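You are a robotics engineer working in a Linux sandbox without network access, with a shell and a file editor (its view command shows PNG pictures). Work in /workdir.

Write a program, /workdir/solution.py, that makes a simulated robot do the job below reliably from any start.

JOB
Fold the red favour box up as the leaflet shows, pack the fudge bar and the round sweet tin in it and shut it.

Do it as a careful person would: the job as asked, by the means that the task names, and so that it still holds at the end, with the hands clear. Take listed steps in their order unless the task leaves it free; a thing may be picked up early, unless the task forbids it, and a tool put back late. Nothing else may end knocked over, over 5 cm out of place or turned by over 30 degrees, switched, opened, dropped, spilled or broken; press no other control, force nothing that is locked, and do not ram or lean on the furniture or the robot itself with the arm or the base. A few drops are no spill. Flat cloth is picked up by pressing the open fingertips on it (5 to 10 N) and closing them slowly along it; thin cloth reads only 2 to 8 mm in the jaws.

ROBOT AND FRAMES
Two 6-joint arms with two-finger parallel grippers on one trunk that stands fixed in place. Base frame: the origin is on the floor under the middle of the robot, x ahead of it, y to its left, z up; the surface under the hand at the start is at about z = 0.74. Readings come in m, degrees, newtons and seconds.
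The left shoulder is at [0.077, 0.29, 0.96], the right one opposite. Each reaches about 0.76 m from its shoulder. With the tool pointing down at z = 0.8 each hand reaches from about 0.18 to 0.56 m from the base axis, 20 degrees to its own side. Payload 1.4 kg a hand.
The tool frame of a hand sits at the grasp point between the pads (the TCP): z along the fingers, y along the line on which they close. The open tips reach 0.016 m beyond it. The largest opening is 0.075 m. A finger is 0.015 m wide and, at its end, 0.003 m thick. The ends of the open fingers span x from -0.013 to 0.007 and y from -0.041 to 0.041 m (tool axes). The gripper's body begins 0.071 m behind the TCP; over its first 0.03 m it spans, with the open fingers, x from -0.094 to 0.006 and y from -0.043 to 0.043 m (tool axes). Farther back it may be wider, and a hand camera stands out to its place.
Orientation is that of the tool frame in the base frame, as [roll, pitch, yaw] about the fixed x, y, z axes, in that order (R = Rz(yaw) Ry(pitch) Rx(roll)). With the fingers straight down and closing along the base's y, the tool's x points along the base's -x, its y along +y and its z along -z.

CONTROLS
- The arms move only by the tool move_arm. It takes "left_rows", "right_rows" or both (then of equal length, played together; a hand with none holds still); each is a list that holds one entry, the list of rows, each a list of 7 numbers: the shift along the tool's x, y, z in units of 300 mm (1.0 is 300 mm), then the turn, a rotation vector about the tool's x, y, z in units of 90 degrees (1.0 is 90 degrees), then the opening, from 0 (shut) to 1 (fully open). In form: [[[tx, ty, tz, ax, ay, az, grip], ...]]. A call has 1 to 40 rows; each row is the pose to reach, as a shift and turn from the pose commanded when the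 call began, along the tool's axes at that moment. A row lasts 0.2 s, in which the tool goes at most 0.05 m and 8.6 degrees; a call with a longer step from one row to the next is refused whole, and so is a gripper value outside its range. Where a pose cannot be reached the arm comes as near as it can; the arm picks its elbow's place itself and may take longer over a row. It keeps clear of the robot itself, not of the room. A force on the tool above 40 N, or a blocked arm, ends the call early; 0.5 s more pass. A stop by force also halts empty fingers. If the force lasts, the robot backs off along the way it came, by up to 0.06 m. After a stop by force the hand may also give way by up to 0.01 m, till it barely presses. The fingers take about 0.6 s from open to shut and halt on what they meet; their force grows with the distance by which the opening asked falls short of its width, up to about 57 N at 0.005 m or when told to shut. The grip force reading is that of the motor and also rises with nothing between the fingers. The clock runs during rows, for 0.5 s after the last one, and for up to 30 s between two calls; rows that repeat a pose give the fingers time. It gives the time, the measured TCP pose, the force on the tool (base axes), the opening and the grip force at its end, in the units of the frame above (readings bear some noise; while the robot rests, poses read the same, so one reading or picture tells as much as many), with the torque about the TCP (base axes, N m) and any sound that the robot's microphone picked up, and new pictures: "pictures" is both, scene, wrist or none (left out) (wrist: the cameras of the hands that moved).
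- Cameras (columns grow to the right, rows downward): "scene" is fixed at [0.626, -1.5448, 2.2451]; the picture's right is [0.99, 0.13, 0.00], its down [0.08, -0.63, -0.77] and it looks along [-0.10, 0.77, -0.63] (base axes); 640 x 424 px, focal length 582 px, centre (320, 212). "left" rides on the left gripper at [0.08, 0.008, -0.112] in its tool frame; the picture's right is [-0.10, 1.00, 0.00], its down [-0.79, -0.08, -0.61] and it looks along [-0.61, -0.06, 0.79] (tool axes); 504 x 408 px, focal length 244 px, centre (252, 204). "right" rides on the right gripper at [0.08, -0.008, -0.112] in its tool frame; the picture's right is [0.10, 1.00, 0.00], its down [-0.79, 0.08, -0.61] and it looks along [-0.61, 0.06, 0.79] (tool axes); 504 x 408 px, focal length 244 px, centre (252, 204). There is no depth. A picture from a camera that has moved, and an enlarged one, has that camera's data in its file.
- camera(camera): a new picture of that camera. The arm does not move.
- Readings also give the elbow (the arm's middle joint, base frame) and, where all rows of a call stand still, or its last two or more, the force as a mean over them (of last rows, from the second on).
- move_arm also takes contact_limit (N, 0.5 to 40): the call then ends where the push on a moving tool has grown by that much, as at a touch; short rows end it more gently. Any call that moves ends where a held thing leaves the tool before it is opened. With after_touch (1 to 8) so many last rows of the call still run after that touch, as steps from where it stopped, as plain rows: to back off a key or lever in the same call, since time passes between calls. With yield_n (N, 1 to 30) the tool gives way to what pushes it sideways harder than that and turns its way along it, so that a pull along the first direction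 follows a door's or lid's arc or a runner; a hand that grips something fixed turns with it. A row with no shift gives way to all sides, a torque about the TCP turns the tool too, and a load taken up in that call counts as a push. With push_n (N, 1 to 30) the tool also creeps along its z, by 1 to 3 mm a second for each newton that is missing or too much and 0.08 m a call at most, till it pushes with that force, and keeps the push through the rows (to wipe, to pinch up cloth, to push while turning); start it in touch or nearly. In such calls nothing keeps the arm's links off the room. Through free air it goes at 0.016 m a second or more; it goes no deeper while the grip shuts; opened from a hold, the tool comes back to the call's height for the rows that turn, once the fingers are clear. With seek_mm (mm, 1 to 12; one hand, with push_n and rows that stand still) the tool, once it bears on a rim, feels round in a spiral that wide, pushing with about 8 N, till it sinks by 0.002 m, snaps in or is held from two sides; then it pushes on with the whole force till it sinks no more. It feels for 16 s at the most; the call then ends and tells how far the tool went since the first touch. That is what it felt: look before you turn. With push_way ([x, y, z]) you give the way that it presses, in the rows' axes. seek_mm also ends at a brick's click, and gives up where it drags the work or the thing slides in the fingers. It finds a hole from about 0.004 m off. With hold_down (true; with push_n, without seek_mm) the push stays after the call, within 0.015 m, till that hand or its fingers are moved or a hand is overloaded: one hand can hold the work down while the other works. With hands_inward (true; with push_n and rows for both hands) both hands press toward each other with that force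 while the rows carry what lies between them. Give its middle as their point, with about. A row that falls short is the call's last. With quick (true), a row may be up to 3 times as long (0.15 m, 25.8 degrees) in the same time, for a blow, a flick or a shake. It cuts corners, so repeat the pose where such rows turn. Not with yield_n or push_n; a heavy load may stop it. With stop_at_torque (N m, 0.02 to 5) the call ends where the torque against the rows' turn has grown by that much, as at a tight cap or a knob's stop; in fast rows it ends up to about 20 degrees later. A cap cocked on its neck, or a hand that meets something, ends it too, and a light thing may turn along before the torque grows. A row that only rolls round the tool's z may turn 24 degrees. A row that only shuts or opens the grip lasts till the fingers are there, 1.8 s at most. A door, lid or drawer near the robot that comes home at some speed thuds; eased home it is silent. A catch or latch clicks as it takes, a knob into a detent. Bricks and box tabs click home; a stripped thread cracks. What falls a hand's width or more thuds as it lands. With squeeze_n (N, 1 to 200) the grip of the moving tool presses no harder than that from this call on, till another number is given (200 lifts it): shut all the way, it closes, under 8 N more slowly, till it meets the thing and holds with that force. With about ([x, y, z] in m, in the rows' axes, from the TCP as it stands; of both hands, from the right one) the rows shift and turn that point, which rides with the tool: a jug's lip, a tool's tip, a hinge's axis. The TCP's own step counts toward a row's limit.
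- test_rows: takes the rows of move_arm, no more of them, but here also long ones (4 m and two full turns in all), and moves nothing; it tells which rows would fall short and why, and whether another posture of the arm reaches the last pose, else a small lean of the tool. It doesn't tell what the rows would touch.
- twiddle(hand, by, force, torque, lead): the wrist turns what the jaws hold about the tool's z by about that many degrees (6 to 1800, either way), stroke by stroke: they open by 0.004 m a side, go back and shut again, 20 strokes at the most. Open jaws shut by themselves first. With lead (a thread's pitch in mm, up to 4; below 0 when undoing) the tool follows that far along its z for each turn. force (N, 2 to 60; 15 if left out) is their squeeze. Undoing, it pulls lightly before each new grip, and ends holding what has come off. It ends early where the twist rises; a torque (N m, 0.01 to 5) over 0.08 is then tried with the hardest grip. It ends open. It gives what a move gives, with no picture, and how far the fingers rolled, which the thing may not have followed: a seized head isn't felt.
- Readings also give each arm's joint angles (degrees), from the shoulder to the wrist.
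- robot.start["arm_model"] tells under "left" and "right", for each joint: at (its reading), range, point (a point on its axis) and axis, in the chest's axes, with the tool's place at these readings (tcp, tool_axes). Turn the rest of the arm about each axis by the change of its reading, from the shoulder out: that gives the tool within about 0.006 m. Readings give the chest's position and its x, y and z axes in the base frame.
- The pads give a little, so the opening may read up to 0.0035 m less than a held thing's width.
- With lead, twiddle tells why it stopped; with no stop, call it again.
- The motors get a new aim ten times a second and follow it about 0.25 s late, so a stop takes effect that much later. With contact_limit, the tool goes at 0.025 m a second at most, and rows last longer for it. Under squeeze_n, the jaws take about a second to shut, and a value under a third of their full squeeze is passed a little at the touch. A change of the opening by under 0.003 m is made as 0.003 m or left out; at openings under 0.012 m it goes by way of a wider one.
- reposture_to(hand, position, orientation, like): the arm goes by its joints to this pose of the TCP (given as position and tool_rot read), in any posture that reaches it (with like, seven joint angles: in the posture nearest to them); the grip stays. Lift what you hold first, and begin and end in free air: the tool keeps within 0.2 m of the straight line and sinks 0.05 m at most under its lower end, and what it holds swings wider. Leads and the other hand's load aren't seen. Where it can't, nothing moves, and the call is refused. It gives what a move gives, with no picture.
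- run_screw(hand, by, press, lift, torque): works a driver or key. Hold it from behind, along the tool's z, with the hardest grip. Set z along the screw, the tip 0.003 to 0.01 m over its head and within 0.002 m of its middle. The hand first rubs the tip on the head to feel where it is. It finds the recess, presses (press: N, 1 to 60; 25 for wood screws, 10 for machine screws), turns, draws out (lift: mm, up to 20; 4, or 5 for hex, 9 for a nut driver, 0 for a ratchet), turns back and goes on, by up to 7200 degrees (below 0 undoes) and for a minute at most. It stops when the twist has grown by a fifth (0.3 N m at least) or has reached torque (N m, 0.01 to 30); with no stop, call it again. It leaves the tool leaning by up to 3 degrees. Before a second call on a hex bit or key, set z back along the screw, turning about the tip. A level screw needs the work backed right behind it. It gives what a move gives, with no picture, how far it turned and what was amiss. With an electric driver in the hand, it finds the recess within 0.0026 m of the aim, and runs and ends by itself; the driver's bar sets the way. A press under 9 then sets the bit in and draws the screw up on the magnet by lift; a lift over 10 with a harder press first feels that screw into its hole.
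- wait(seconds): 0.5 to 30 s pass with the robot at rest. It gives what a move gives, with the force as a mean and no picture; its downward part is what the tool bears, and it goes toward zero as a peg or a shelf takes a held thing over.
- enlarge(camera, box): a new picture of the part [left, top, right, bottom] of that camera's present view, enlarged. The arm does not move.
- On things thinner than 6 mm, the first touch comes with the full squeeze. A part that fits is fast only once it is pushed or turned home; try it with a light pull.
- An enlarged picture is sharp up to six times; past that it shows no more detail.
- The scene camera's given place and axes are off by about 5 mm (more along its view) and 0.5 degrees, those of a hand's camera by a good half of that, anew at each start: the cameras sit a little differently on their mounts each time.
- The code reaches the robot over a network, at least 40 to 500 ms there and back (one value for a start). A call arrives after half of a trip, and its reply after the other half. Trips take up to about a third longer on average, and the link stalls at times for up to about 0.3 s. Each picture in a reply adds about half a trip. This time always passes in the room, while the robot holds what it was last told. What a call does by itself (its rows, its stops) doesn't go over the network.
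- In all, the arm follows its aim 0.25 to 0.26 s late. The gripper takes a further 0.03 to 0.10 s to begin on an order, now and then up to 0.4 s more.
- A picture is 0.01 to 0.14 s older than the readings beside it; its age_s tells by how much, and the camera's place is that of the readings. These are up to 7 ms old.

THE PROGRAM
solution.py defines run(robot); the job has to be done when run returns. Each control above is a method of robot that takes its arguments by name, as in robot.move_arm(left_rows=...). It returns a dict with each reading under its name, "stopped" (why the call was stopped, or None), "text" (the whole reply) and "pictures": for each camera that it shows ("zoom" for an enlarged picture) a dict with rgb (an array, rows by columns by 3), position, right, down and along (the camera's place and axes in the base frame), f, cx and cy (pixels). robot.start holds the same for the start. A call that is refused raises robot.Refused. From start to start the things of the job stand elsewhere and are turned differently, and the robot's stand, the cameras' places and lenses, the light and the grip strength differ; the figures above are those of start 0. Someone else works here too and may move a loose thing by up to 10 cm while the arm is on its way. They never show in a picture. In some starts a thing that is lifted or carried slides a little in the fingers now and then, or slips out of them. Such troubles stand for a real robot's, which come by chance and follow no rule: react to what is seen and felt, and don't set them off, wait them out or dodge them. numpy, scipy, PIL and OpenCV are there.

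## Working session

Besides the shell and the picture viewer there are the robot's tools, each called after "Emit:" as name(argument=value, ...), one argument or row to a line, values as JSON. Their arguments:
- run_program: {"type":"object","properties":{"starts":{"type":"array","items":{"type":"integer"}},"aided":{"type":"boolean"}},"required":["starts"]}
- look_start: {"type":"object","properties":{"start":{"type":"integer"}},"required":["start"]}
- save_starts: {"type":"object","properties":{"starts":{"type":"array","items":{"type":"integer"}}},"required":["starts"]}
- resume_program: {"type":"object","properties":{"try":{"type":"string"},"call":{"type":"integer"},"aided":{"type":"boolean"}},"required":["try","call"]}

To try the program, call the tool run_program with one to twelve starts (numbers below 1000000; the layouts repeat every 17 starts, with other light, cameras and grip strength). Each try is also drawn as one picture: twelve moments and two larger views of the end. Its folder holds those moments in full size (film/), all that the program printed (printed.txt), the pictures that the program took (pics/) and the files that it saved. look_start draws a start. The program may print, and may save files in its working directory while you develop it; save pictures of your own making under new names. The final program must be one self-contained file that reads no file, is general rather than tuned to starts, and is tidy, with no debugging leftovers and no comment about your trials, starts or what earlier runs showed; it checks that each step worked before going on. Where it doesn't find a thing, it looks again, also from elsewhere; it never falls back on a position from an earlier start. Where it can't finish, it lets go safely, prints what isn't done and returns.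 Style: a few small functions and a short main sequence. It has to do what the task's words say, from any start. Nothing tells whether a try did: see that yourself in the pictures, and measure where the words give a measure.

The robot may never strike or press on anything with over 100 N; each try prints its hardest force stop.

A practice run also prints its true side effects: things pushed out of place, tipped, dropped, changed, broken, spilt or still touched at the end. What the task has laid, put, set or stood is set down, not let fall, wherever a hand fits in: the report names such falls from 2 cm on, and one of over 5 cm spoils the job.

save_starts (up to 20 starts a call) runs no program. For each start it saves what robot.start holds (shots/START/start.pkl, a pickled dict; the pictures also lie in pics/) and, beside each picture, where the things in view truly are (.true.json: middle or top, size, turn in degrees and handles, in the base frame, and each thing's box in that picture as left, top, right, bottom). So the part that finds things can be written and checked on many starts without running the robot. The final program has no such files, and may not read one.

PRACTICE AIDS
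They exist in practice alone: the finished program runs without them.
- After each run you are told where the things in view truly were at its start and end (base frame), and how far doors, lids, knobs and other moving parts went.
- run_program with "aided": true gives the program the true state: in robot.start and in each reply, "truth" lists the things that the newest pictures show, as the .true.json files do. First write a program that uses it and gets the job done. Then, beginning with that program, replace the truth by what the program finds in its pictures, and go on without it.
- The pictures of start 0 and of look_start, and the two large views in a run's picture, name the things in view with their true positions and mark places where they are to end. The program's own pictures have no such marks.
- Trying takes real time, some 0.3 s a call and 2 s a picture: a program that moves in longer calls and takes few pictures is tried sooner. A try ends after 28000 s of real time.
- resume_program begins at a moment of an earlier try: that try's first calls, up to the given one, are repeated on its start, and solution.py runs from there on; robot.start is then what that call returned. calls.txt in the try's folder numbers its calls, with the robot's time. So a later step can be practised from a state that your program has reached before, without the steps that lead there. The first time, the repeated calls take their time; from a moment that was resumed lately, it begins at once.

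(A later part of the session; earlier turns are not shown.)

```bash
cd /workdir/dev; cat > /tmp/e.py <<'EOF'
from ed import *
fn('c','''
    def synchronise(self):
        """Tell the robot the present pose outright, so that rows count from a known command."""
        self.command = self.reading()
        with suppress(Failed):
            self.rig.call("reposture_to", hand=self.hand, position=self.command[:3, 3].tolist(),
                          orientation=list(self.rig.readings[self.hand + "_tool_rot"]))
''')
sub('c','''            lost = re.search(r"row (\\d+).*left the tool", reply["text"])
''','''            lost = re.search(r"row (\\d+).*left the tool", reply["text"])
            short = re.search(r"row (\\d+).*short by ([\\d.]+) m", reply["text"])
            if short:
                self.synchronise()
''')
sub('c','''            elif reply["stopped"] or "approached as far" in reply["text"]:
''','''            elif short and float(short[2]) < 0.03:
                steps = steps[int(short[1]):]
            elif short or reply["stopped"]:
''')
sub('c','''    def solve(self, T):
        """The motor angles at which the tool is truly at T."""
        joints = joints_for(self.hand, T)
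        for _ in range(4):''','''    def solve(self, T, rounds=4):
        """The motor angles at which the tool is truly at T."""
        joints = joints_for(self.hand, T)
        for _ in range(rounds):''')
sub('c','''        motors = joints + give - self.rig.tracker.state[ERRORS[self.hand]][6:12]
''','''        motors = self.solve(poses, 1) + give
''')
sub('c','''        end = self.solve(step.pose)
        if (end < LOWEST - 1).any() or (end > HIGHEST + 1).any():
''','''        end = self.solve(step.pose).clip(LOWEST, HIGHEST)
        if norm((self.links(end)[-1] - step.pose)[:3, 3]) > 0.012:
''')
fn('g','''
def fold_ears(arm):
    for end, y, front in (("back", 102, 92), ("front", -92, 82)):
        ear = f"{arm.hand} {end} ear"
        if arm.rig.angle(ear) < 79:
            hold(arm.other, front)
            sweep(arm, ear, (155 * arm.side, y), 172)
            require(arm.rig, ear, 77)
''')
sub('g','fold_ears(arm, 148, 64)','fold_ears(arm)')
sub('g','fold_ears(arm, *((148, 58) if first else (176, 80)))','fold_ears(arm)')
sub('g','''    rig.expect({"front wall": 89, "back wall": 90})
    rig.look()
    require(rig, "front wall", 83)
    require(rig, "back wall", 83)
''','''    rig.expect({"front wall": 89, "back wall": 90, "right outer wall": rig.angle("right outer wall")})
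    rig.look()
    for crease, least in (("front wall", 83), ("back wall", 83), ("right outer wall", 25)):
        require(rig, crease, least)
''')
sub('g','''    carry(rig.left, SIDE_ZONE)
    if rig.angle("back wall") < 15:
        lift_floor(rig.left)
''','''    if rig.angle("back wall") < 15:
        carry(rig.left, SIDE_ZONE)
        lift_floor(rig.left)
    carry(rig.left, SIDE_ZONE)
''')
EOF
./py /tmp/e.py; cat src/b_vision.py
```

```text
# ---------------------------------------------------------------- seeing the box

SLIDE, TILT, ANGLES = [0, 1, 5], [2, 3, 4], slice(6, 22)
ERRORS = {"left": slice(22, 40), "right": slice(40, 58)}
JITTER = {"left": slice(58, 64), "right": slice(64, 70)}
MOUNT = {"left": slice(70, 76), "right": slice(76, 82), "scene": slice(82, 88)}
ERROR_SPREAD = np.r_[0.01, 0.005, 0.004, 0.4, 0.7, 0.3, [0.4] * 3, [2.5] * 3, 0.001, 0.05, 0.1, 0.4, 0.6, 0.001]
JITTER_SPREAD = np.repeat([0.0006, 0.13], 3)
MOUNT_SPREAD = np.repeat([0.003, 0.25], 3)
FINGER_OUTLINE = np.array([(7, 19, -43.3), (6.5, 7.5, -14.9), (6.1, 2.4, 13.3), (4.7, 2.2, 16), (3.6, 0.2, 16),
                           (-11.1, -0.1, 7.8), (-45.3, 1.6, -33.1)]) / 1000
BEAM_BALLS = np.array([(x, y, 0.826) for x in (0.01, 0.07, 0.13) for y in np.linspace(-0.45, 0.45, 25)])


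def dots_along(corners, spacing):
    """Evenly spaced points on a polyline, and its direction at each."""
    dots = [(a + (b - a) * (i + 0.5) / n, unit(b - a)) for a, b in zip(corners, corners[1:])
            for n in [max(1, round(norm(b - a) / spacing))] for i in range(n)]
    return np.array(dots).transpose(1, 0, 2)


def beside(name, points):
    """How far these points of the flat blank lie outside a panel's outline."""
    outline = PANELS[name].outline
    out = unit((np.roll(outline, -1, 0) - outline) @ spin(Z, 90)[:3, :3])
    return (out @ np.swapaxes(points, -1, -2) - (outline * out).sum(1)[:, None]).max(-2)


def rim_of(name):
    """Points round a panel, the rim's direction at each, and whether it is a cut edge rather than a crease."""
    outline = PANELS[name].outline
    points, along = dots_along(np.r_[outline, outline[:1]], 0.008)
    joined = [other for other in PANELS if name == PANELS[other].parent or other == PANELS[name].parent]
    return points, along, np.all([beside(other, points + 0.001 * np.cross(along, Z)) > 0 for other in joined], 0)


RIMS = {name: rim_of(name) for name in PANELS}
RIM_PANEL = np.concatenate([[name] * len(rim[0]) for name, rim in RIMS.items()])
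RIM_CUT = np.concatenate([rim[2] for rim in RIMS.values()])
FINGER_RIM = dots_along(FINGER_OUTLINE, 0.005)


def redness(rgb):
    r, g, b = np.moveaxis(rgb.astype(np.float32), -1, 0)
    return (r - g - np.maximum(g - b, 0)) / (r + g + 20)


def sample(image, pixels):
    """The image's values at a two-dimensional array of pixels; NaN outside it."""
    return cv2.remap(np.float32(image), np.float32(pixels), None, cv2.INTER_LINEAR, borderValue=(np.nan,) * 3)


def box_rims(poses):
    """For panel poses in a camera's frame: points round the faces it sees, their directions and the faces' normals."""
    rims = []
    for name, T in poses.items():
        points, along, _ = RIMS[name]
        face = -np.sign((T[..., :3, 3] * T[..., :3, 2]).sum(-1))[..., None, None]
        normal = face * T[..., None, :3, 2] + 0 * points
        rims.append((apply(T, points) + normal * CARD / 2, face * (apply(T, along) - T[..., None, :3, 3]), normal))
    return [np.concatenate(part, -2) for part in zip(*rims)]


def cast_on_box(poses, rays):
    """How far along each ray the box lies, and whether it is red there: the lid's outside is not."""
    depth, red = np.full(rays.shape[:-1], np.inf), np.zeros(rays.shape[:-1], bool)
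    for name, T in poses.items():
        eye, way = inv(T)[..., None, :3, 3], rays @ T[..., :3, :3]
        far = -eye[..., 2] / (way[..., 2] + 1e-12)
        hit = (far > 0) & (far < depth) & (beside(name, eye + way * far[..., None]) < 0)
        depth, red = np.where(hit, far, depth), np.where(hit, (name != "lid") | (eye[..., 2] > 0), red)
    return depth, red


def edge_offsets(strength, steps):
    """Where each row of edge strengths peaks, and whether it has a clear peak."""
    strength = np.nan_to_num(strength).clip(0)
    peak = (strength * (1 - 0.5 * abs(steps) / abs(steps).max())).argmax(1)
    weight = strength**2 * (abs(np.arange(len(steps)) - peak[:, None]) <= 3)
    return weight @ steps / (weight.sum(1) + 1e-9), weight.max(1) > 6**2


class View:
    """A picture, with the motor angles and jaw widths of both arms when it was taken."""

    def __init__(self, camera, picture, arms):
        self.camera, self.arms = camera, arms
        self.rgb, self.focal = picture["rgb"], picture["f"]
        self.centre = np.array([picture["cx"], picture["cy"]]) - 0.5
        self.red = redness(cv2.GaussianBlur(self.rgb, (0, 0), 0.7)) > 0.2
        soft = cv2.GaussianBlur(np.float32(self.red), (0, 0), 1.5)
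        outward = bearing(*np.gradient(-soft))
        border = self.red & ~ndimage.binary_erosion(self.red, border_value=1) & (soft > 0.4)
        self.to_border = np.array([cv2.distanceTransform(np.uint8(~border | (cos(outward - way) < cos(25))), cv2.DIST_L2, 3)
                                   for way in range(0, 360, 20)])
        self.cover = np.full(self.red.shape, np.inf, np.float32)

    def project(self, points):
        return points[..., :2] / np.maximum(points[..., 2:], 0.005) * self.focal + self.centre

    def rays(self, pixels):
        return np.concatenate([(pixels - self.centre) / self.focal, np.ones_like(pixels[..., :1])], -1)

    def index(self, pixels):
        return tuple((pixels[..., 1 - i] + 0.5).clip(0, self.red.shape[i] - 1).astype(int) for i in (0, 1))

    def shows(self, points):
        """Whether these points (camera frame) are in the picture and not behind the robot."""
        return (points[..., 2] > 0.04) & (points[..., 2] < self.cover[self.index(self.project(points))])

    def draw_robot(self, balls, radii):
        self.cover[:] = np.inf
        for i in np.argsort(-balls[:, 2]):
            if balls[i, 2] > radii[i] + 0.01:
                size = self.focal * radii[i] * norm(balls[i]) / balls[i, 2]**2
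                cv2.circle(self.cover, self.project(balls[i]).astype(int).tolist(), int(min(size, 150)), balls[i, 2], -1)
        cv2.rectangle(self.cover, (0, 0), self.red.shape[::-1], 0, 8)

    def edges(self, points, along):
        """The pixels of these rim points and the way out of the rim at each."""
        pixels = self.project(points)
        return pixels, unit(self.project(points + 0.001 * along) - pixels) @ np.array([[0, 1], [-1, 0]])

    def due(self, poses):
        """The rim points that have to show as a border of red, and those of them that have red again beyond."""
        points, along, normal = box_rims(poses)
        pixels, out = self.edges(points, along)
        cut = ((self.project(points - normal * CARD) - pixels) * out).sum(-1)
        beyond, red_beyond = cast_on_box(poses, self.rays(pixels + (5 + cut.clip(0))[..., None] * out))
        within, red_within = cast_on_box(poses, self.rays(pixels + (cut - 2)[..., None] * out))
        plain = (np.minimum(within, beyond) > points[..., 2] - 0.008) & red_within & self.shows(points)
        return plain & (~red_beyond | RIM_CUT & (cut > 1.2)), red_beyond

    def support(self, points, along, tolerance):
        """How well the picture bears out each rim point, from 1 down to -1."""
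        pixels, out = self.edges(points, along)
        reach = np.maximum(self.focal * tolerance / points[..., 2].clip(0.04), 2)
        way = np.round(bearing(out[..., 1], out[..., 0]) / 20).astype(int) % 18
        miss = self.to_border[(way, *self.index(pixels))].clip(max=1e4) / reach
        filled = self.red[self.index(pixels - reach[..., None] * out)]
        return self.shows(points) * ((1 - miss**2).clip(-0.5) - 0.5 * ~filled)

    def match(self, pixels, out, red_beyond, reach):
        """Look within `reach` pixels of each rim point of the box, and then of the fingers, for the real edge."""
        steps, n = np.arange(-reach - 6, reach + 6.1, 0.5), len(red_beyond)
        rgb = sample(self.rgb, pixels[:, None] + steps[:, None] * out[:, None])
        red, level, chroma = redness(rgb), rgb[..., 0], rgb[..., 0] - rgb[..., 1]

        def at(values, shift):
            return values[:, 12 + shift:values.shape[1] - 12 + shift]

        leaves_card = (at(red, -4) > 0.2) & (at(level, 12) > 0.3 * at(level, -4))
        leaves_card[:n] &= red_beyond[:, None] | (at(red, 12)[:n] < 0.12)
        leaves_finger = (at(red, -5) < 0.2) & (at(level, 4) > 1.6 * at(level, -4))
        strength = np.r_[((at(chroma, -1) - at(chroma, 1)) * leaves_card)[:n],
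                         ((at(level, 1) - at(level, -1)) * leaves_finger)[n:]]
        return edge_offsets(strength, steps[12:-12])


def floor_pose(state):
    return pose(state[..., :3]) @ spin(Z, state[..., 5]) @ spin(Y, state[..., 4]) @ spin(X, state[..., 3])


class Tracker:
    """A Kalman filter for the box's pose, its crease angles and the errors of the arms and the cameras.

    It is fed with the edges of the box and of the fingers in the pictures.
    """

    def __init__(self, mounts):
        self.mounts, self.state = mounts, np.zeros(88)
        self.doubt = np.diag(np.r_[[1] * 22, ERROR_SPREAD, ERROR_SPREAD, JITTER_SPREAD, JITTER_SPREAD,
                                   MOUNT_SPREAD, MOUNT_SPREAD, 2.5 * MOUNT_SPREAD]**2)

    def links(self, hand, joints):
        return true_links(hand, joints, self.state[ERRORS[hand]])

    def reset(self, index, spread, value=None):
        """Forget what was known of these entries of the state."""
        index = np.arange(len(self.state))[index]
        self.doubt[index] = self.doubt[:, index] = 0
        self.doubt[index, index] = np.square(spread)
        if value is not None:
            self.state[index] = value

    def mount(self, view, state):
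        return self.mounts[view.camera] @ pose(*np.split(state[..., MOUNT[view.camera]], 2, -1))

    def camera(self, view, state):
        if view.camera == "scene":
            return self.mount(view, state)
        tool = true_links(view.camera, view.arms[view.camera][0], state[..., ERRORS[view.camera]])[..., -1, :, :]
        return tool @ pose(*np.split(state[..., JITTER[view.camera]], 2, -1)) @ self.mount(view, state)

    def hide_robot(self, view):
        balls = [hull(self.links(hand, joints), width) for hand, (joints, width) in view.arms.items()]
        radii = [BALL_RADIUS + (0.003 if hand == view.camera else 0.01) for hand in view.arms]
        view.draw_robot(apply(inv(self.camera(view, self.state)), np.vstack([*balls, BEAM_BALLS])),
                        np.hstack([*radii, np.full(len(BEAM_BALLS), 0.052)]))

    def panels_seen(self, view, state):
        return panel_poses(inv(self.camera(view, state)) @ floor_pose(state), state[..., ANGLES].T)

    def edges(self, view, state):
        """The pixels of the rims of the box and of the fingers, and the way out at each."""
        rims, T = [box_rims(self.panels_seen(view, state))[:2]], inv(self.mount(view, state))
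        if view.camera != "scene" and view.arms[view.camera][1] > 0.07:
            for side in (1, -1):
                rims.append((apply(T, (FINGER_RIM[0] + view.arms[view.camera][1] / 2 * Y) * (1, side, 1)),
                             apply(T, side * FINGER_RIM[1] * (1, side, 1)) - T[..., None, :3, 3]))
        return view.edges(*(np.concatenate(part, -2) for part in zip(*rims)))

    def search(self, views, state, index, spread, far):
        """The state with these entries changed to what fits the pictures best; `spread` moves the rims about so `far`."""
        rims = []
        for view in views:
            poses = self.panels_seen(view, state)
            points, along = (part[view.due(poses)[0]][::2] for part in box_rims(poses)[:2])
            rims.append((view, apply(inv(poses["floor"]), points), along @ poses["floor"][:3, :3]))

        def scores(states, tolerance):
            return sum(view.support(apply(T, points), apply(T, along) - T[:, None, :3, 3], tolerance).sum(1)
                       for view, points, along in rims for T in [inv(self.camera(view, states)) @ floor_pose(states)])

        best, reach = state[None], far
        for tolerance in [t for t in (0.03, 0.015, 0.008) if t < far] + [0.004]:
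            count = int(np.clip(24 * (reach / tolerance)**3, 400, 40000))
            states = best[np.arange(count) % len(best)]
            states[len(best):, index] += RANDOM.uniform(-1, 1, (count - len(best), 3)) * spread * reach / far
            merits = np.concatenate([scores(part, tolerance) for part in np.array_split(states, count // 400)])
            best, reach = states[np.argsort(-merits, kind="stable")[:8]], 0.8 * tolerance
        return best[0]

    def scan(self, views, state, crease):
        """The state with this crease at the angle that fits the pictures best."""
        index = ANGLES.start + CREASES.index(crease)
        change = np.r_[0, np.arange(0, 125, 3) - state[index]]
        states = state + np.outer(change, np.eye(len(state))[index])
        score = -np.minimum((change / 8)**2, 5)
        for view in views:
            poses = self.panels_seen(view, states)
            score += (view.support(*box_rims(poses)[:2], 0.004) * view.due(poses)[0]).sum(1)
        return states[score.argmax()]

    def measure(self, view, state, reach):
        """The edges' offsets from where they are due, their slopes by the state, and the rim points due and found."""
        due, red_beyond = view.due(self.panels_seen(view, state))
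        pixels, out = self.edges(view, state + 1e-5 * np.eye(len(state) + 1, len(state), -1))
        offset, seen = view.match(pixels[0], out[0], red_beyond, reach)
        seen[:len(due)] &= due
        slopes = ((pixels[1:, seen] - pixels[0, seen]) * out[0, seen]).sum(2).T / 1e-5
        return offset[seen], slopes, due[None], (seen & (abs(offset) < 2))[None, :len(due)]

    def fit(self, views, guess):
        """The state near `guess` that fits the pictures, its covariance, and the rim points due and found in each."""
        state, prior = guess, inv(self.doubt)
        guess = np.r_[guess[:ANGLES.stop], self.state[ANGLES.stop:]]
        for reach in (14, 8, 4, 3, 3):
            offset, J, due, found = map(np.concatenate, zip(*(self.measure(view, state, reach) for view in views)))
            step = np.zeros(len(state))
            for _ in range(4):
                weight = 1 / (1 + (reach / 4)**2 + 3 * (offset - J @ step)**2)
                doubt = inv(prior + J.T * weight @ J)
                step = doubt @ (J.T @ (weight * offset) + prior @ (guess - state))
            state = state + step
        return state, doubt, due.sum(1), found.sum(1)
```

```bash
cd /workdir/dev; (timeout 500 python3 go.py local 5 ears,sr from=back > /tmp/o5 2>&1; grep -v '^\. ' /tmp/o5 | cut -c1-170); python3 go.py real 0 sur-end set="CHEAT=1;RETRY=1"
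```

```text
? plan sweep l 0:c16
? plan sweep r 1:h30
MARK ears 204 t=268 [352 191 -96] fw:83 bw:56 rfe:88 rbe:92 lfe:91 lbe:89
? plan roll_flap r 7:c18
! Failed: the right tabs have not clicked home
 real 67s
```

Emit:
run_program(
  starts=[0,12,14],
  aided=true,
)

```text
start 0: the program ran to its end; ended at 441 s after 259 calls; force stops 1, the hardest at 49 N; side effects: none; picture: runs/058_start0/film.png
truly, at the start (base frame, m): red favour box middle [0.265, 0.124, 0.741], turned -60.0 degrees; fudge bar middle [0.551, -0.088, 0.758], turned -94.0 degrees; red favour box inside top [0.269, 0.126, 0.743], turned -60.0 degrees; round sweet tin middle [0.655, -0.102, 0.759], turned -98.0 degrees; red favour box right inner wall middle [0.372, -0.059, 0.741], turned to 0.0 degrees (shut 90.0, open 0.0); red favour box right front ear middle [0.249, -0.042, 0.741], turned to -0.0 degrees (shut 90.0, open 0.0); red favour box right wall top middle [0.354, -0.029, 0.741], turned to 0.0 degrees (shut 90.0, open 0.0); red favour box right outer wall middle [0.336, 0.002, 0.741], turned to 0.0 degrees (shut 90.0, open 0.0); red favour box back wall middle [0.351, 0.174, 0.741], turned to -0.0 degrees (shut 90.0, open 0.0); red favour box right back ear middle [0.418, 0.057, 0.741], turned to 0.0 degrees (shut 90.0, open 0.0); red favour box front wall middle [0.18, 0.074, 0.741], turned to 0.0 degrees (shut 90.0, open 0.0); red favour box left back ear middle [0.282, 0.29, 0.741], turned to 0.0 degrees (shut 90.0, open 0.0); red favour box lid middle [0.435, 0.223, 0.741], turned to 0.0 degrees (shut 90.0, open 0.0); red favour box left outer wall middle [0.194, 0.246, 0.741], turned to 0.0 degrees (shut 90.0, open 0.0); red favour box right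 lid wing middle [0.497, 0.119, 0.741], turned to 0.0 degrees (shut 90.0, open 0.0); red favour box left lid wing middle [0.375, 0.328, 0.741], turned to 0.0 degrees (shut 90.0, open 0.0)
truly, at the end (base frame, m): red favour box middle [0.4, 0.27, 0.804], turned -119.0 degrees; fudge bar middle [0.565, -0.085, 0.758], turned -98.0 degrees; red favour box inside top [0.402, 0.269, 0.801], turned -119.0 degrees; round sweet tin middle [0.667, -0.107, 0.759], turned -102.0 degrees; red favour box right inner wall middle [0.355, 0.088, 0.822], turned to 42.7 degrees (shut 90.0, open 0.0); red favour box right wall top middle [0.331, 0.11, 0.811], turned to 23.0 degrees (shut 90.0, open 0.0); red favour box right front ear middle [0.358, 0.159, 0.861], turned to 65.0 degrees (shut 90.0, open 0.0); red favour box right outer wall middle [0.339, 0.144, 0.807], turned to 16.0 degrees (shut 90.0, open 0.0); red favour box left front ear middle [0.471, 0.356, 0.859], turned to 80.7 degrees (shut 90.0, open 0.0); red favour box front wall middle [0.404, 0.268, 0.884], turned to 77.1 degrees (shut 90.0, open 0.0); red favour box left outer wall middle [0.469, 0.393, 0.805], turned to 0.3 degrees (shut 90.0, open 0.0); red favour box left wall top middle [0.487, 0.424, 0.805], turned to 0.3 degrees (shut 90.0, open 0.0); red favour box left inner wall middle [0.505, 0.455, 0.805], turned to 0.2 degrees (shut 90.0, open 0.0); red favour box right back ear middle [0.389, 0.142, 0.769], turned to 66.1 degrees (shut 90.0, open 0.0); red favour box right lid wing middle [0.474, 0.089, 0.742], turned to 1.3 degrees (shut 90.0, open 0.0); red favour box left back ear middle [0.501, 0.341, 0.771], turned to 78.1 degrees (shut 90.0, open 0.0)
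truly, parts that move: red favour box right inner wall turns from 90 (shut) to 0 (open) degrees: 0 at the start, -0.2 to 109.7 on the way, 42.7 at the end; red favour box right front ear turns from 90 (shut) to 0 (open) degrees: -0 at the start, -1.4 to 89.7 on the way, 65 at the end; red favour box right wall top turns from 90 (shut) to 0 (open) degrees: 0 at the start, -0.2 to 70.4 on the way, 23 at the end; red favour box right outer wall turns from 90 (shut) to 0 (open) degrees: 0 at the start, -0.2 to 90.1 on the way, 16 at the end; red favour box back wall turns from 90 (shut) to 0 (open) degrees: -0 at the start, -0 to 131.2 on the way, 70.4 at the end; red favour box right back ear turns from 90 (shut) to 0 (open) degrees: 0 at the start, 0 to 89.7 on the way, 66.1 at the end; red favour box front wall turns from 90 (shut) to 0 (open) degrees: 0 at the start, 0 to 135.3 on the way, 77.1 at the end; red favour box left back ear turns from 90 (shut) to 0 (open) degrees: 0 at the start, 0 to 86.7 on the way, 78.1 at the end

start 12: the program ran to its end; ended at 683 s after 429 calls; force stops 0; side effects: none; picture: runs/058_start12/film.png
truly, at the start (base frame, m): red favour box middle [0.444, 0.228, 0.741], turned -76.0 degrees; fudge bar middle [0.495, -0.188, 0.758], turned 148.0 degrees; red favour box inside top [0.447, 0.229, 0.743], turned -76.0 degrees; round sweet tin middle [0.434, -0.274, 0.759], turned 144.0 degrees; shredded paper tuft middle [0.378, -0.616, 0.983], turned -60.0 degrees; left small pail handle middle [0.397, -0.658, 0.929], turned to -0.0 degrees (shut 0.0, open 266.0); small tin pail middle [0.362, -0.678, 0.925], turned -60.0 degrees; red favour box front wall middle [0.348, 0.204, 0.741], turned to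 0.0 degrees (shut 90.0, open 0.0); shredded paper tuft middle [0.424, -0.695, 0.983], turned -60.0 degrees; red favour box right front ear middle [0.381, 0.073, 0.741], turned to -0.0 degrees (shut 90.0, open 0.0); red favour box left front ear middle [0.316, 0.335, 0.741], turned to -0.0 degrees (shut 90.0, open 0.0); red favour box right outer wall middle [0.477, 0.091, 0.741], turned to 0.0 degrees (shut 90.0, open 0.0); water jug middle [-0.02, -0.57, 0.865], turned 90.0 degrees; red favour box right wall top middle [0.486, 0.056, 0.741], turned to 0.0 degrees (shut 90.0, open 0.0); red favour box left outer wall middle [0.41, 0.365, 0.741], turned to 0.0 degrees (shut 90.0, open 0.0); sweets parts board middle [0.466, -0.229, 0.744], turned 144.0 degrees
truly, at the end (base frame, m): red favour box middle [0.398, 0.136, 0.741], turned -50.0 degrees; fudge bar middle [0.497, -0.186, 0.758], turned 148.0 degrees; red favour box inside top [0.401, 0.139, 0.743], turned -50.0 degrees; round sweet tin middle [0.434, -0.274, 0.759], turned 144.0 degrees; red favour box front wall middle [0.347, 0.094, 0.774], turned to 91.2 degrees (shut 90.0, open 0.0); red favour box left lid wing middle [0.364, 0.24, 0.872], turned to 80.4 degrees (shut 90.0, open 0.0); red favour box right wall top middle [0.466, 0.056, 0.807], turned to 83.2 degrees (shut 90.0, open 0.0); red favour box left wall top middle [0.33, 0.216, 0.806], turned to 93.1 degrees (shut 90.0, open 0.0); red favour box tuck flap middle [0.43, 0.163, 0.954], turned to 51.1 degrees (shut 90.0, open 0.0); red favour box right inner wall middle [0.463, 0.059, 0.775], turned to 96.1 degrees (shut 90.0, open 0.0); red favour box left inner wall middle [0.332, 0.214, 0.774], turned to 86.2 degrees (shut 90.0, open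 0.0); red favour box lid middle [0.448, 0.179, 0.871], turned to 1.4 degrees (shut 90.0, open 0.0); red favour box right outer wall middle [0.468, 0.054, 0.774], turned to 89.6 degrees (shut 90.0, open 0.0); red favour box right lid wing middle [0.495, 0.086, 0.872], turned to 79.8 degrees (shut 90.0, open 0.0); red favour box left outer wall middle [0.327, 0.219, 0.774], turned to 89.6 degrees (shut 90.0, open 0.0); red favour box back wall middle [0.449, 0.179, 0.774], turned to 89.6 degrees (shut 90.0, open 0.0)
truly, parts that move: left small pail handle turns from 0 (shut) to 266 (open) degrees: -0 at the start, -0 to -0 on the way, -0 at the end; red favour box front wall turns from 90 (shut) to 0 (open) degrees: 0 at the start, 0 to 134.8 on the way, 91.2 at the end; red favour box right front ear turns from 90 (shut) to 0 (open) degrees: -0 at the start, -0.8 to 90 on the way, 89.6 at the end; red favour box left front ear turns from 90 (shut) to 0 (open) degrees: -0 at the start, -0.8 to 90 on the way, 89.6 at the end; red favour box right outer wall turns from 90 (shut) to 0 (open) degrees: 0 at the start, 0 to 90.4 on the way, 89.6 at the end; red favour box right wall top turns from 90 (shut) to 0 (open) degrees: 0 at the start, -0.1 to 84 on the way, 83.2 at the end; red favour box left outer wall turns from 90 (shut) to 0 (open) degrees: 0 at the start, 0 to 90.4 on the way, 89.6 at the end; red favour box left inner wall turns from 90 (shut) to 0 (open) degrees: 0 at the start, 0 to 100.2 on the way, 86.2 at the end

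start 14: the program ran to its end; ended at 731 s after 378 calls; force stops 3, the hardest at 46 N; side effects: favour right front ear is still touched; picture: runs/058_start14/film.png
truly, at the start (base frame, m): red favour box middle [0.358, 0.186, 0.741], turned -72.0 degrees; fudge bar middle [0.646, -0.065, 0.758], turned -151.0 degrees; red favour box inside top [0.362, 0.187, 0.743], turned -72.0 degrees; round sweet tin middle [0.691, -0.16, 0.759], turned -155.0 degrees; red favour box front wall middle [0.264, 0.155, 0.741], turned to 0.0 degrees (shut 90.0, open 0.0); red favour box left outer wall middle [0.314, 0.32, 0.741], turned to 0.0 degrees (shut 90.0, open 0.0); red favour box left front ear middle [0.223, 0.284, 0.741], turned to -0.0 degrees (shut 90.0, open 0.0); red favour box back wall middle [0.452, 0.216, 0.741], turned to -0.0 degrees (shut 90.0, open 0.0); red favour box left wall top middle [0.303, 0.354, 0.741], turned to 0.0 degrees (shut 90.0, open 0.0); red favour box left back ear middle [0.409, 0.344, 0.741], turned to 0.0 degrees (shut 90.0, open 0.0); red favour box left inner wall middle [0.292, 0.387, 0.741], turned to 0.0 degrees (shut 90.0, open 0.0); red favour box right outer wall middle [0.402, 0.052, 0.741], turned to 0.0 degrees (shut 90.0, open 0.0); red favour box right front ear middle [0.307, 0.027, 0.741], turned to -0.0 degrees (shut 90.0, open 0.0); red favour box right back ear middle [0.493, 0.088, 0.741], turned to 0.0 degrees (shut 90.0, open 0.0); red favour box right wall top middle [0.413, 0.017, 0.741], turned to 0.0 degrees (shut 90.0, open 0.0); red favour box lid middle [0.545, 0.247, 0.741], turned to 0.0 degrees (shut 90.0, open 0.0)
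truly, at the end (base frame, m): red favour box middle [0.325, 0.253, 0.742], turned -95.0 degrees; fudge bar middle [0.646, -0.065, 0.758], turned -151.0 degrees; red favour box inside top [0.329, 0.253, 0.743], turned -95.0 degrees; round sweet tin middle [0.691, -0.16, 0.759], turned -155.0 degrees; red favour box right front ear middle [0.279, 0.145, 0.772], turned to 76.4 degrees (shut 90.0, open 0.0); red favour box right back ear middle [0.37, 0.134, 0.782], turned to 71.4 degrees (shut 90.0, open 0.0); red favour box right outer wall middle [0.313, 0.113, 0.742], turned to 0.1 degrees (shut 90.0, open 0.0); red favour box right inner wall middle [0.31, 0.077, 0.778], turned to 58.4 degrees (shut 90.0, open 0.0); red favour box right wall top middle [0.31, 0.078, 0.744], turned to 35.3 degrees (shut 90.0, open 0.0); red favour box front wall middle [0.26, 0.259, 0.774], turned to 92.0 degrees (shut 90.0, open 0.0); red favour box right lid wing middle [0.441, 0.121, 0.858], turned to -1.2 degrees (shut 90.0, open 0.0); red favour box back wall middle [0.406, 0.246, 0.771], turned to 63.1 degrees (shut 90.0, open 0.0); red favour box lid middle [0.451, 0.242, 0.857], turned to -0.5 degrees (shut 90.0, open 0.0); red favour box left front ear middle [0.299, 0.367, 0.772], turned to 79.1 degrees (shut 90.0, open 0.0); red favour box left back ear middle [0.389, 0.358, 0.783], turned to 80.0 degrees (shut 90.0, open 0.0); red favour box left lid wing middle [0.462, 0.363, 0.858], turned to -1.2 degrees (shut 90.0, open 0.0)
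truly, parts that move: red favour box front wall turns from 90 (shut) to 0 (open) degrees: 0 at the start, 0 to 137.3 on the way, 92 at the end; red favour box left outer wall turns from 90 (shut) to 0 (open) degrees: 0 at the start, 0 to 5.1 on the way, -0 at the end; red favour box left front ear turns from 90 (shut) to 0 (open) degrees: -0 at the start, -3.8 to 85.4 on the way, 79.1 at the end; red favour box back wall turns from 90 (shut) to 0 (open) degrees: -0 at the start, -0.9 to 131.2 on the way, 63.1 at the end; red favour box left wall top turns from 90 (shut) to 0 (open) degrees: 0 at the start, -0.1 to 1.1 on the way, 0.7 at the end; red favour box left back ear turns from 90 (shut) to 0 (open) degrees: 0 at the start, 0 to 86.7 on the way, 80 at the end; red favour box left inner wall turns from 90 (shut) to 0 (open) degrees: 0 at the start, 0 to 0.9 on the way, 0.6 at the end; red favour box right outer wall turns from 90 (shut) to 0 (open) degrees: 0 at the start, -0.1 to 90.1 on the way, 0.1 at the end
```

```bash
cd /workdir/dev; X='.+?' W=130 ./logs 058_start12
```

```text
== 058_start12
MARK sur 45 t=58 [444 228 -76]
!LIMIT left [104.6  46.6  38.4  -7.5  57.6  44.4]
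!LIMIT left [102.7  52.1  37.8  -1.   58.3  46. ]
MARK front 99 t=129 [365 194 -87] fw:75
MARK back 134 t=200 [357 194 -86] fw:77 bw:67
! 148 look sweep 178/207 40/52 26/47  d 0 0 0 lbe:1/7
MARK ears 189 t=301 [371 195 -87] fw:82 bw:62 rfe:82 rbe:87 lfe:82 lbe:76
!NOTE 237 heard: click, click
MARK sr 245 t=403 [359 189 -89] fw:89 bw:91 rfe:90 rbe:90 row:90 rwt:84 riw:95 lfe:83 lbe:78
!NOTE 281 heard: click, click
MARK sl 293 t=484 [362 190 -89] fw:90 bw:90 rfe:90 rbe:90 row:90 rwt:84 riw:95 lfe:90 lbe:90 low:90 lwt:94 liw:85
MARK wl 317 t=522 [365 157 -80] fw:91 bw:89 rfe:90 rbe:90 row:90 rwt:84 riw:95 lfe:90 lbe:90 low:90 lwt:94 liw:85 llw:83
MARK wr 351 t=570 [387 185 -85] fw:91 bw:89 rfe:90 rbe:90 row:90 rwt:84 riw:96 rlw:80 lfe:90 lbe:90 low:90 lwt:94 liw:86 llw:80
! 356 look twist 105/142 45/101 18/23  d -1 0 0 llw:71/80
!NOTE 358 the left forearm leant on something, up to 34 N
!NOTE 358 hardest press of base, trunk or arm so far: 33 N
! 361 look twist 116/176 47/100  d 2 3 0 tf:110/91
MARK tuck 361 t=586 [405 176 -87 z4 t2] fw:89 bw:89 l:3 tf:91 rfe:90 rbe:90 row:90 rwt:84 riw:96 rlw:80 lfe:90 lbe:90 low:90 lwt:9
!NOTE 362 hardest press of base, trunk or arm so far: 33 N
!NOTE 363 hardest press of base, trunk or arm so far: 33 N
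!NOTE 364 hardest press of base, trunk or arm so far: 33 N
! 367 look carry 132/224 45/100 69/125  d -1 2 -1 tf:93/51
!NOTE 368 hardest press of base, trunk or arm so far: 33 N
!NOTE 369 hardest press of base, trunk or arm so far: 33 N
!NOTE 370 hardest press of base, trunk or arm so far: 33 N
MARK toD 373 t=602 [398 136 -50] fw:91 bw:90 tf:51 rfe:90 rbe:90 row:90 rwt:83 riw:96 rlw:80 lfe:90 lbe:90 low:90 lwt:93 liw:86 ll
!NOTE 374 hardest press of base, trunk or arm so far: 33 N
!NOTE 375 left hand  (row 7: the arm would meet the robot's body; short by 0.034 m and 6.0 degrees)
!NOTE 375 hardest press of base, trunk or arm so far: 33 N
!NOTE 376 hardest press of base, trunk or arm so far: 33 N
Trying again: the left hand was stopped on its way.
!NOTE 377 hardest press of base, trunk or arm so far: 33 N
!NOTE 378 hardest press of base, trunk or arm so far: 33 N
!NOTE 379 hardest press of base, trunk or arm so far: 33 N
!NOTE 380 hardest press of base, trunk or arm so far: 33 N
!NOTE 384 hardest press of base, trunk or arm so far: 33 N
!NOTE 388 hardest press of base, trunk or arm so far: 33 N
!NOTE 390 hardest press of base, trunk or arm so far: 33 N
!NOTE 392 hardest press of base, trunk or arm so far: 33 N
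!NOTE 393 hardest press of base, trunk or arm so far: 33 N
!NOTE 394 hardest press of base, trunk or arm so far: 33 N
!NOTE 395 hardest press of base, trunk or arm so far: 33 N
!NOTE 396 hardest press of base, trunk or arm so far: 33 N
!NOTE 397 hardest press of base, trunk or arm so far: 33 N
Trying again: the fudge bar is not in the hand.
!NOTE 398 hardest press of base, trunk or arm so far: 33 N
!NOTE 399 hardest press of base, trunk or arm so far: 33 N
!NOTE 400 hardest press of base, trunk or arm so far: 33 N
!NOTE 401 hardest press of base, trunk or arm so far: 33 N
!NOTE 405 hardest press of base, trunk or arm so far: 33 N
!NOTE 409 hardest press of base, trunk or arm so far: 33 N
!NOTE 411 hardest press of base, trunk or arm so far: 33 N
!NOTE 413 hardest press of base, trunk or arm so far: 33 N
!NOTE 414 hardest press of base, trunk or arm so far: 33 N
!NOTE 415 hardest press of base, trunk or arm so far: 33 N
!NOTE 416 hardest press of base, trunk or arm so far: 33 N
!NOTE 417 hardest press of base, trunk or arm so far: 33 N
!NOTE 418 hardest press of base, trunk or arm so far: 33 N
!NOTE 419 hardest press of base, trunk or arm so far: 33 N
Trying again: the fudge bar is not in the hand.
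!NOTE 420 hardest press of base, trunk or arm so far: 33 N
!NOTE 421 hardest press of base, trunk or arm so far: 33 N
!NOTE 422 hardest press of base, trunk or arm so far: 33 N
!NOTE 423 hardest press of base, trunk or arm so far: 33 N
!NOTE 427 hardest press of base, trunk or arm so far: 33 N
!NOTE 428 hardest press of base, trunk or arm so far: 33 N
! <run_path>.Failed: the fudge bar is not in the box
```

```bash
cd /workdir/dev; sed -i "s/'taken','stops so far'/'taken','so far'/" harness.py; sed -i 's/| grep -v .^--. |/| grep -v -E "^--|so far" |/' logs; cat logs | tail -1; X='.+?' W=130 ./logs 058_start0;  X='.+?' W=130 ./logs 058_start14
```

```text
for d in /workdir/runs/$1*; do echo "== ${d##*/}"; grep -B${B:-0} -v -E "^[${X:-.+}] " $d/log.txt | grep -v -E "^--|so far" | cut -c1-${W:-150}; done
== 058_start0
MARK sur 45 t=65 [265 124 -60]
!LIMIT left [94.3 45.2 34.8 -4.5 49.5 51.5]
! 97 look overfold_front 188/195 51/52 77/118  d -7 2 -1
MARK front 98 t=135 [355 131 -86] fw:76
!NOTE 123 the left forearm leant on something, up to 7 N
MARK back 133 t=206 [346 130 -86] fw:78 bw:67
! 147 look sweep 124/144 34/47 19/33  d 0 0 0 lbe:1/8
! 188 look sweep 158/171 42/56 46/61  d 0 0 0 rfe:91/84
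MARK ears 188 t=310 [361 131 -87] fw:83 bw:54 rfe:84 rbe:80 lfe:82 lbe:79
! 215 look prop_walls 105/141 47/50 50/57  d 0 -1 0 rwt:7/1
!NOTE 230 stopped in row 3 (right hand):  at 49 N 
Trying again: the right hand was stopped on its way.
! 237 look attempt 46/162 98/230 49/187 LOST d 0 -2 0 l:-0/-1 lfe:81/81 lbe:79/79
! 245 look seat_tabs 9/181 67/244 17/116 LOST d -42 -134 36
Trying again: the box has moved.
! 252 look attempt 30/291 81/161 46/194 LOST d 8 1 -3 l:0/-0 lfe:81/81 lbe:78/78
Trying again: the right hand cannot reach its work.
! 259 look attempt 27/291 77/152 44/184 LOST d 0 0 0 l:-0/-0 lfe:81/81 lbe:78/78
! <run_path>.Failed: the right hand cannot reach its work
== 058_start14
! 43 sight sweet 1.15 MISSED
MARK sur 47 t=74 [358 186 -72]
!NOTE 77 stopped in row 5 (left hand):  at 40 N 
Trying again: the left hand was stopped on its way.
Trying again: the left hand has not got the front wall.
! plan drag l 2:c659
!NOTE 109 stopped in row 6 (left hand):  at 46 N 
Trying again: the left hand was stopped on its way.
!LIMIT left [103.1  38.3  30.  -15.1  52.   43.4]
!LIMIT left [103.9  44.   38.5  -8.   52.8  45.2]
MARK front 151 t=240 [356 177 -87] fw:76
!NOTE 180 left hand  (row 30: the arm would meet the robot's body; short by 0.003 m and 1.0 degrees)
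MARK back 187 t=320 [341 178 -86] fw:80 bw:69
! 191 look hold 135/241 106/188 30/97 LOST d 0 0 0
! 201 look sweep 143/180 31/43 27/34  d -1 1 0 lbe:0/6
! 205 look sweep 81/171 18/35 13/43 LOST d 0 0 0 bw:67/56 lbe:90/87
Trying again: the right back ear is not folded far enough.
! 268 look sweep 136/155 41/57 61/74  d 0 0 0 rfe:90/82
MARK ears 268 t=478 [366 182 -86] fw:82 bw:51 rfe:82 rbe:85 lfe:81 lbe:81
! 295 look prop_walls 137/184 49/52 53/57  d -1 1 1 riw:7/1
!NOTE 309 stopped in row 3 (right hand):  at 40 N 
Trying again: the right hand was stopped on its way.
! 316 look attempt 89/289 79/225 35/215 LOST d 0 -3 0 l:-0/-1 lfe:80/79 lbe:82/81
! 324 look seat_tabs 28/198 78/260 18/202 LOST d 11 -68 1
Trying again: the box has moved.
! 331 look attempt 99/291 15/145 35/126 LOST d 1 -1 1 l:-0/-0 lfe:79/79 lbe:80/80
! 339 look seat_tabs 42/192 50/217 40/219 LOST d 3 5 -1
! 350 look seat_tabs 31/210 64/219 21/201 LOST d 4 4 1
! 361 look seat_tabs 79/196 20/198 24/167 LOST d 4 1 1
Trying again: the right tabs have not clicked home.
!NOTE 365 left hand  (row 2: joint 4 at its end (1 is at the shoulder); short by 0.007 m and 5.0 degrees)
! 372 look attempt 73/302 54/219 52/193 LOST d 3 -1 2 l:-1/-0 lfe:79/79 lbe:80/80
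!NOTE 376 right hand  (row 2: the arm would meet the robot's body; short by 0.014 m and 3.0 degrees)
! <run_path>.Failed: the robot refused a call (row 1 steps farther than a row can; nothing moved)
```

```bash
cd /workdir/runs; sed -n '/^. 216 /,/NOTE 230/p;/^. 230/p' 058_start0/log.txt | grep -v "so far" | cut -c1-150; grep -A14 '215 look' 058_start0/log.txt | cut -c1-150; echo; grep -A14 '295 look' 058_start14/log.txt | cut -c1-150;  echo; grep -B12 -A7 'NOTE 237' 058_start12/log.txt | cut -c1-150
```

```text
. 230 seat_tabs r 111 -11 58 e 0 0 0 F 1 -3 13 w29.3 [367 136 -85] 
! 215 look prop_walls 105/141 47/50 50/57  d 0 -1 0 rwt:7/1
. 217 rop_walls l -114 -6 56 e -3 -3 -4 F 0 2 22 w74.9  bw:92 l:-1 rbe:88 row:39 
. 218 let_go r 78 -67 78 e 0 1 -2 F 0 0 -2 w40.3  
+ 221 look prop_walls 112/160 15/20 79/95  d 1 0 0 fw:92/90 bw:91/92 row:41/39
? plan roll_flap r 7:c18
+ 225 look roll_flap 94/122 17/20 85/97  d 0 0 0
. 226 roll_flap r 105 5 27 e 0 5 15 F 3 -3 23 w8.4 [366 136 -86] rfe:90 row:90 rwt:70 riw:110 
. 227 roll_flap r 102 1 71 e -3 1 -1 F 0 1 0 w40.5 [366 136 -86 z2 t1] row:75 rwt:46 riw:62 
. 229 seat_tabs r 112 -12 53 e 7 -2 11 F 3 -8 29 w29.5 [366 136 -85] rfe:86 row:41 rwt:65 riw:57 
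!NOTE 230 stopped in row 3 (right hand):  at 49 N 
. 230 seat_tabs r 111 -11 58 e 0 0 0 F 1 -3 13 w29.3 [367 136 -85] 
Trying again: the right hand was stopped on its way.
. 231 ear_hands l -62 3 97 e 10 6 33 F 1 -1 0 w75.0  
. 233 ear_hands r 116 -12 53 e 5 -1 -6 F 2 -2 3 w44.1 [367 136 -86] fw:84 bw:85 rfe:80 rbe:78 row:28 rwt:61 riw:63 
! 237 look attempt 46/162 98/230 49/187 LOST d 0 -2 0 l:-0/-1 lfe:81/81 lbe:79/79

! 295 look prop_walls 137/184 49/52 53/57  d -1 1 1 riw:7/1
. 297 rop_walls l -112 -5 57 e -3 -2 -3 F 2 -1 19 w74.7  bw:92 l:-1 rbe:88 lbe:83 
. 298 let_go r 86 -63 62 e 4 1 -8 F -3 2 -1 w40.1  
+ 301 look prop_walls 202/234 13/15 94/103  d 0 2 1 fw:93/92 bw:92/92 row:38/40
? plan roll_flap r 7:c18
+ 305 look roll_flap 205/234 16/19 128/164  d -1 2 0
. 306 roll_flap r 107 7 14 e 2 7 2 F -2 -1 14 w8.4  l:-4 rfe:90 row:90 rwt:67 riw:113 
. 307 roll_flap r 104 3 63 e -1 3 -9 F -1 1 -1 w40.5 [358 182 -87 z2 t1] row:78 rwt:44 riw:76 
!NOTE 309 stopped in row 3 (right hand):  at 40 N 
. 309 seat_tabs r 123 -10 50 e 0 0 0 F 0 -1 2 w33.3 [358 182 -87] rfe:87 row:29 rwt:60 riw:67 
Trying again: the right hand was stopped on its way.
. 310 ear_hands l -58 -1 102 e 10 2 37 F 0 -1 0 w75.0 [358 183 -86] fw:83 bw:81 l:-1 rfe:83 rbe:86 rwt:51 riw:74 lbe:81 
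. 312 ear_hands r 124 -10 51 e 0 0 1 F -2 2 1 w50.3  fw:81 bw:69 rwt:43 
! 316 look attempt 89/289 79/225 35/215 LOST d 0 -3 0 l:-0/-1 lfe:80/79 lbe:82/81
. 318 seat_tabs r 105 -11 39 e 0 -1 -3 F 3 -2 1 w2.9 [357 258 -88] bw:67 rfe:63 rbe:66 row:12 rwt:29 riw:49 

+ 216 look hold 224/237 167/176 126/141  d -1 1 0
. 217 hold r 54 -74 30 e -1 0 -1 F 4 -1 1 w2.2  
. 218 end_front r 55 -60 29 e 1 6 -2 F -1 -1 10 w2.2 [359 190 -89] fw:88 rfe:84 row:40 
+ 222 look prop_walls 166/177 46/55 59/64  d 0 0 0
. 224 rop_walls l -113 -4 57 e -2 -2 -3 F -1 4 20 w74.9 [358 190 -89] bw:92 l:-1 
. 225 let_go r 76 -67 79 e -2 1 -1 F -3 2 -1 w40.1  
+ 228 look prop_walls 99/144 17/21 99/110  d 0 3 0 fw:89/89 bw:91/92 row:40/40
? plan roll_flap r 7:c18
+ 232 look roll_flap 159/203 18/22 95/141  d -1 1 0
. 233 roll_flap r 105 7 23 e 0 7 11 F 1 -1 16 w8.5 [359 189 -89] rfe:90 rbe:90 row:90 rwt:73 riw:107 
. 234 roll_flap r 103 2 71 e -2 2 -1 F -1 -1 -1 w39.4  
. 236 seat_tabs r 104 -12 39 e 0 -2 -3 F 0 -1 1 w8.6  
!NOTE 237 heard: click, click
. 237 seat_tabs r 107 -15 24 e 2 -5 -13 F 1 0 11 w9.5  rwt:83 riw:98 
. 238 seat_tabs r 102 -8 82 e -3 2 0 F 0 0 -2 w30.1  
+ 242 look seat_tabs 137/196 17/24 148/203  d -2 0 0
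. 244 seat_tabs r 102 -1 64 e 1 -1 -4 F 5 -5 17 w0.0  
. 245 seat_tabs r 84 -16 89 e 0 0 0 F 0 2 -2 w0.0  riw:95 
MARK sr 245 t=403 [359 189 -89] fw:89 bw:91 rfe:90 rbe:90 row:90 rwt:84 riw:95 lfe:83 lbe:78
+ 249 look hold 189/246 157/200 175/216  d -1 0 -1
```

```bash
cd /workdir/runs; sed -n '/MARK wr/,/ 367 look/p;/MARK toD/,/^. 401/p' 058_start12/log.txt | grep -v "so far" | cut -c1-140;  sed -n '/ 409 /,$p' 058_start12/log.txt | grep -v "so far" | cut -c1-120 | head -14
```

```text
MARK wr 351 t=570 [387 185 -85] fw:91 bw:89 rfe:90 rbe:90 row:90 rwt:84 riw:96 rlw:80 lfe:90 lbe:90 low:90 lwt:94 liw:86 llw:80
. 352 end_front l -60 -64 29 e -1 -1 -1 F 0 -5 13 w2.5  
! 356 look twist 105/142 45/101 18/23  d -1 0 0 llw:71/80
. 357 twist r 72 74 230 e 0 -1 -1 F 2 -4 0 w2.2  
!NOTE 358 the left forearm leant on something, up to 34 N
. 358 twist r 127 41 216 e 1 1 -3 F -1 3 -1 w30.2 [405 176 -87 z4 t2] l:3 tf:91 
! 361 look twist 116/176 47/100  d 2 3 0 tf:110/91
MARK tuck 361 t=586 [405 176 -87 z4 t2] fw:89 bw:89 l:3 tf:91 rfe:90 rbe:90 row:90 rwt:84 riw:96 rlw:80 lfe:90 lbe:90 low:90 lwt:94 liw:86 l
. 362 end_front l -62 -69 30 e 5 15 1 F 2 1 6 w2.2  
. 363 carry l 36 -113 30 e -2 4 0 F 0 -1 5 w2.3 [383 134 -48 z2 t1] fw:91 tf:51 
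. 364 end_front l -67 -79 29 e 0 1 -1 F -1 -1 13 w2.3 [383 134 -48] 
! 367 look carry 132/224 45/100 69/125  d -1 2 -1 tf:93/51
MARK toD 373 t=602 [398 136 -50] fw:91 bw:90 tf:51 rfe:90 rbe:90 row:90 rwt:83 riw:96 rlw:80 lfe:90 lbe:90 low:90 lwt:93 liw:86 llw:80
. 374 let_go l -75 -63 80 e 4 1 1 F 0 0 -1 w40.1  
!NOTE 375 left hand  (row 7: the arm would meet the robot's body; short by 0.034 m and 6.0 degrees)
Trying again: the left hand was stopped on its way.
. 377 ear_hands l -166 -113 135 e 0 0 0 F 1 -1 -1 w75.1  
. 379 ear_hands r 85 -20 216 e 1 -1 0 F 0 1 0 w45.2  
+ 383 look attempt 230/312 190/258 179/236  d -2 2 0 l:2/1 tf:51/51 rlw:78/80 llw:82/80
+ 387 look pack 207/288 190/257 181/238  d -2 1 0
+ 389 sight fudge 1.28 d 2 2 1 0
+ 391 sight fudge 1.37 d -3 4 1 0
. 392 pick_up r 307 -137 36 e -1 -3 -2 F 0 0 1 w75.1  
. 394 pick_up r 307 -136 11 e -1 -2 -2 F 0 -1 1 w75.1  
. 396 pick_up r 309 -132 13 e 1 2 1 F 0 -2 0 w57.1  
. 397 pick_up r 309 -133 53 e 0 0 0 F 0 1 0 w36.0  
Trying again: the fudge bar is not in the hand.
. 398 ear_hands l -217 54 240 e 0 0 0 F 0 -2 -2 w75.1  
. 400 ear_hands r 309 -133 54 e -1 0 1 F 1 -2 0 w14.9  
+ 404 look attempt 219/296 191/257 235/312  d -1 1 0 l:2/1 tf:51/51 rlw:79/80 llw:81/80
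+ 408 look pack 221/296 189/255 233/312  d -1 1 0
+ 410 sight fudge 1.56 d -1 1 1 0
+ 412 sight fudge 1.37 d -4 4 1 0
. 413 pick_up r 305 -138 38 e -2 -5 1 F -1 0 1 w75.1  
. 415 pick_up r 306 -138 13 e -1 -4 0 F 0 0 1 w75.1  
. 417 pick_up r 308 -132 13 e 1 1 1 F 0 -2 0 w57.1  
. 418 pick_up r 309 -130 56 e 2 4 3 F 1 2 0 w41.9  
Trying again: the fudge bar is not in the hand.
. 420 ear_hands l -216 53 240 e 0 0 1 F -1 2 0 w75.1  
. 422 ear_hands r -38 6 96 e -1 0 0 F 0 0 -1 w14.9  
+ 426 look attempt 199/271 188/254 207/267  d -1 1 0 l:2/1 tf:51/51 rlw:79/80 llw:81/80
+ 429 sight fudge 1.08 d -29 258 -8 -50
! <run_path>.Failed: the fudge bar is not in the box
. 429  l -217 53 239 e 0 0 0 F 0 0 -2 w75.1  
. 429  r -4 -134 127 e -3 -5 -1 F 0 -4 0 w75.1  
+ 410 sight fudge 1.56 d -1 1 1 0
+ 412 sight fudge 1.37 d -4 4 1 0
. 413 pick_up r 305 -138 38 e -2 -5 1 F -1 0 1 w75.1  
. 415 pick_up r 306 -138 13 e -1 -4 0 F 0 0 1 w75.1  
. 417 pick_up r 308 -132 13 e 1 1 1 F 0 -2 0 w57.1  
. 418 pick_up r 309 -130 56 e 2 4 3 F 1 2 0 w41.9  
Trying again: the fudge bar is not in the hand.
. 420 ear_hands l -216 53 240 e 0 0 1 F -1 2 0 w75.1  
. 422 ear_hands r -38 6 96 e -1 0 0 F 0 0 -1 w14.9  
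+ 426 look attempt 199/271 188/254 207/267  d -1 1 0 l:2/1 tf:51/51 rlw:79/80 llw:81/80
+ 429 sight fudge 1.08 d -29 258 -8 -50
! <run_path>.Failed: the fudge bar is not in the box
. 429  l -217 53 239 e 0 0 0 F 0 0 -2 w75.1  
. 429  r -4 -134 127 e -3 -5 -1 F 0 -4 0 w75.1  
```

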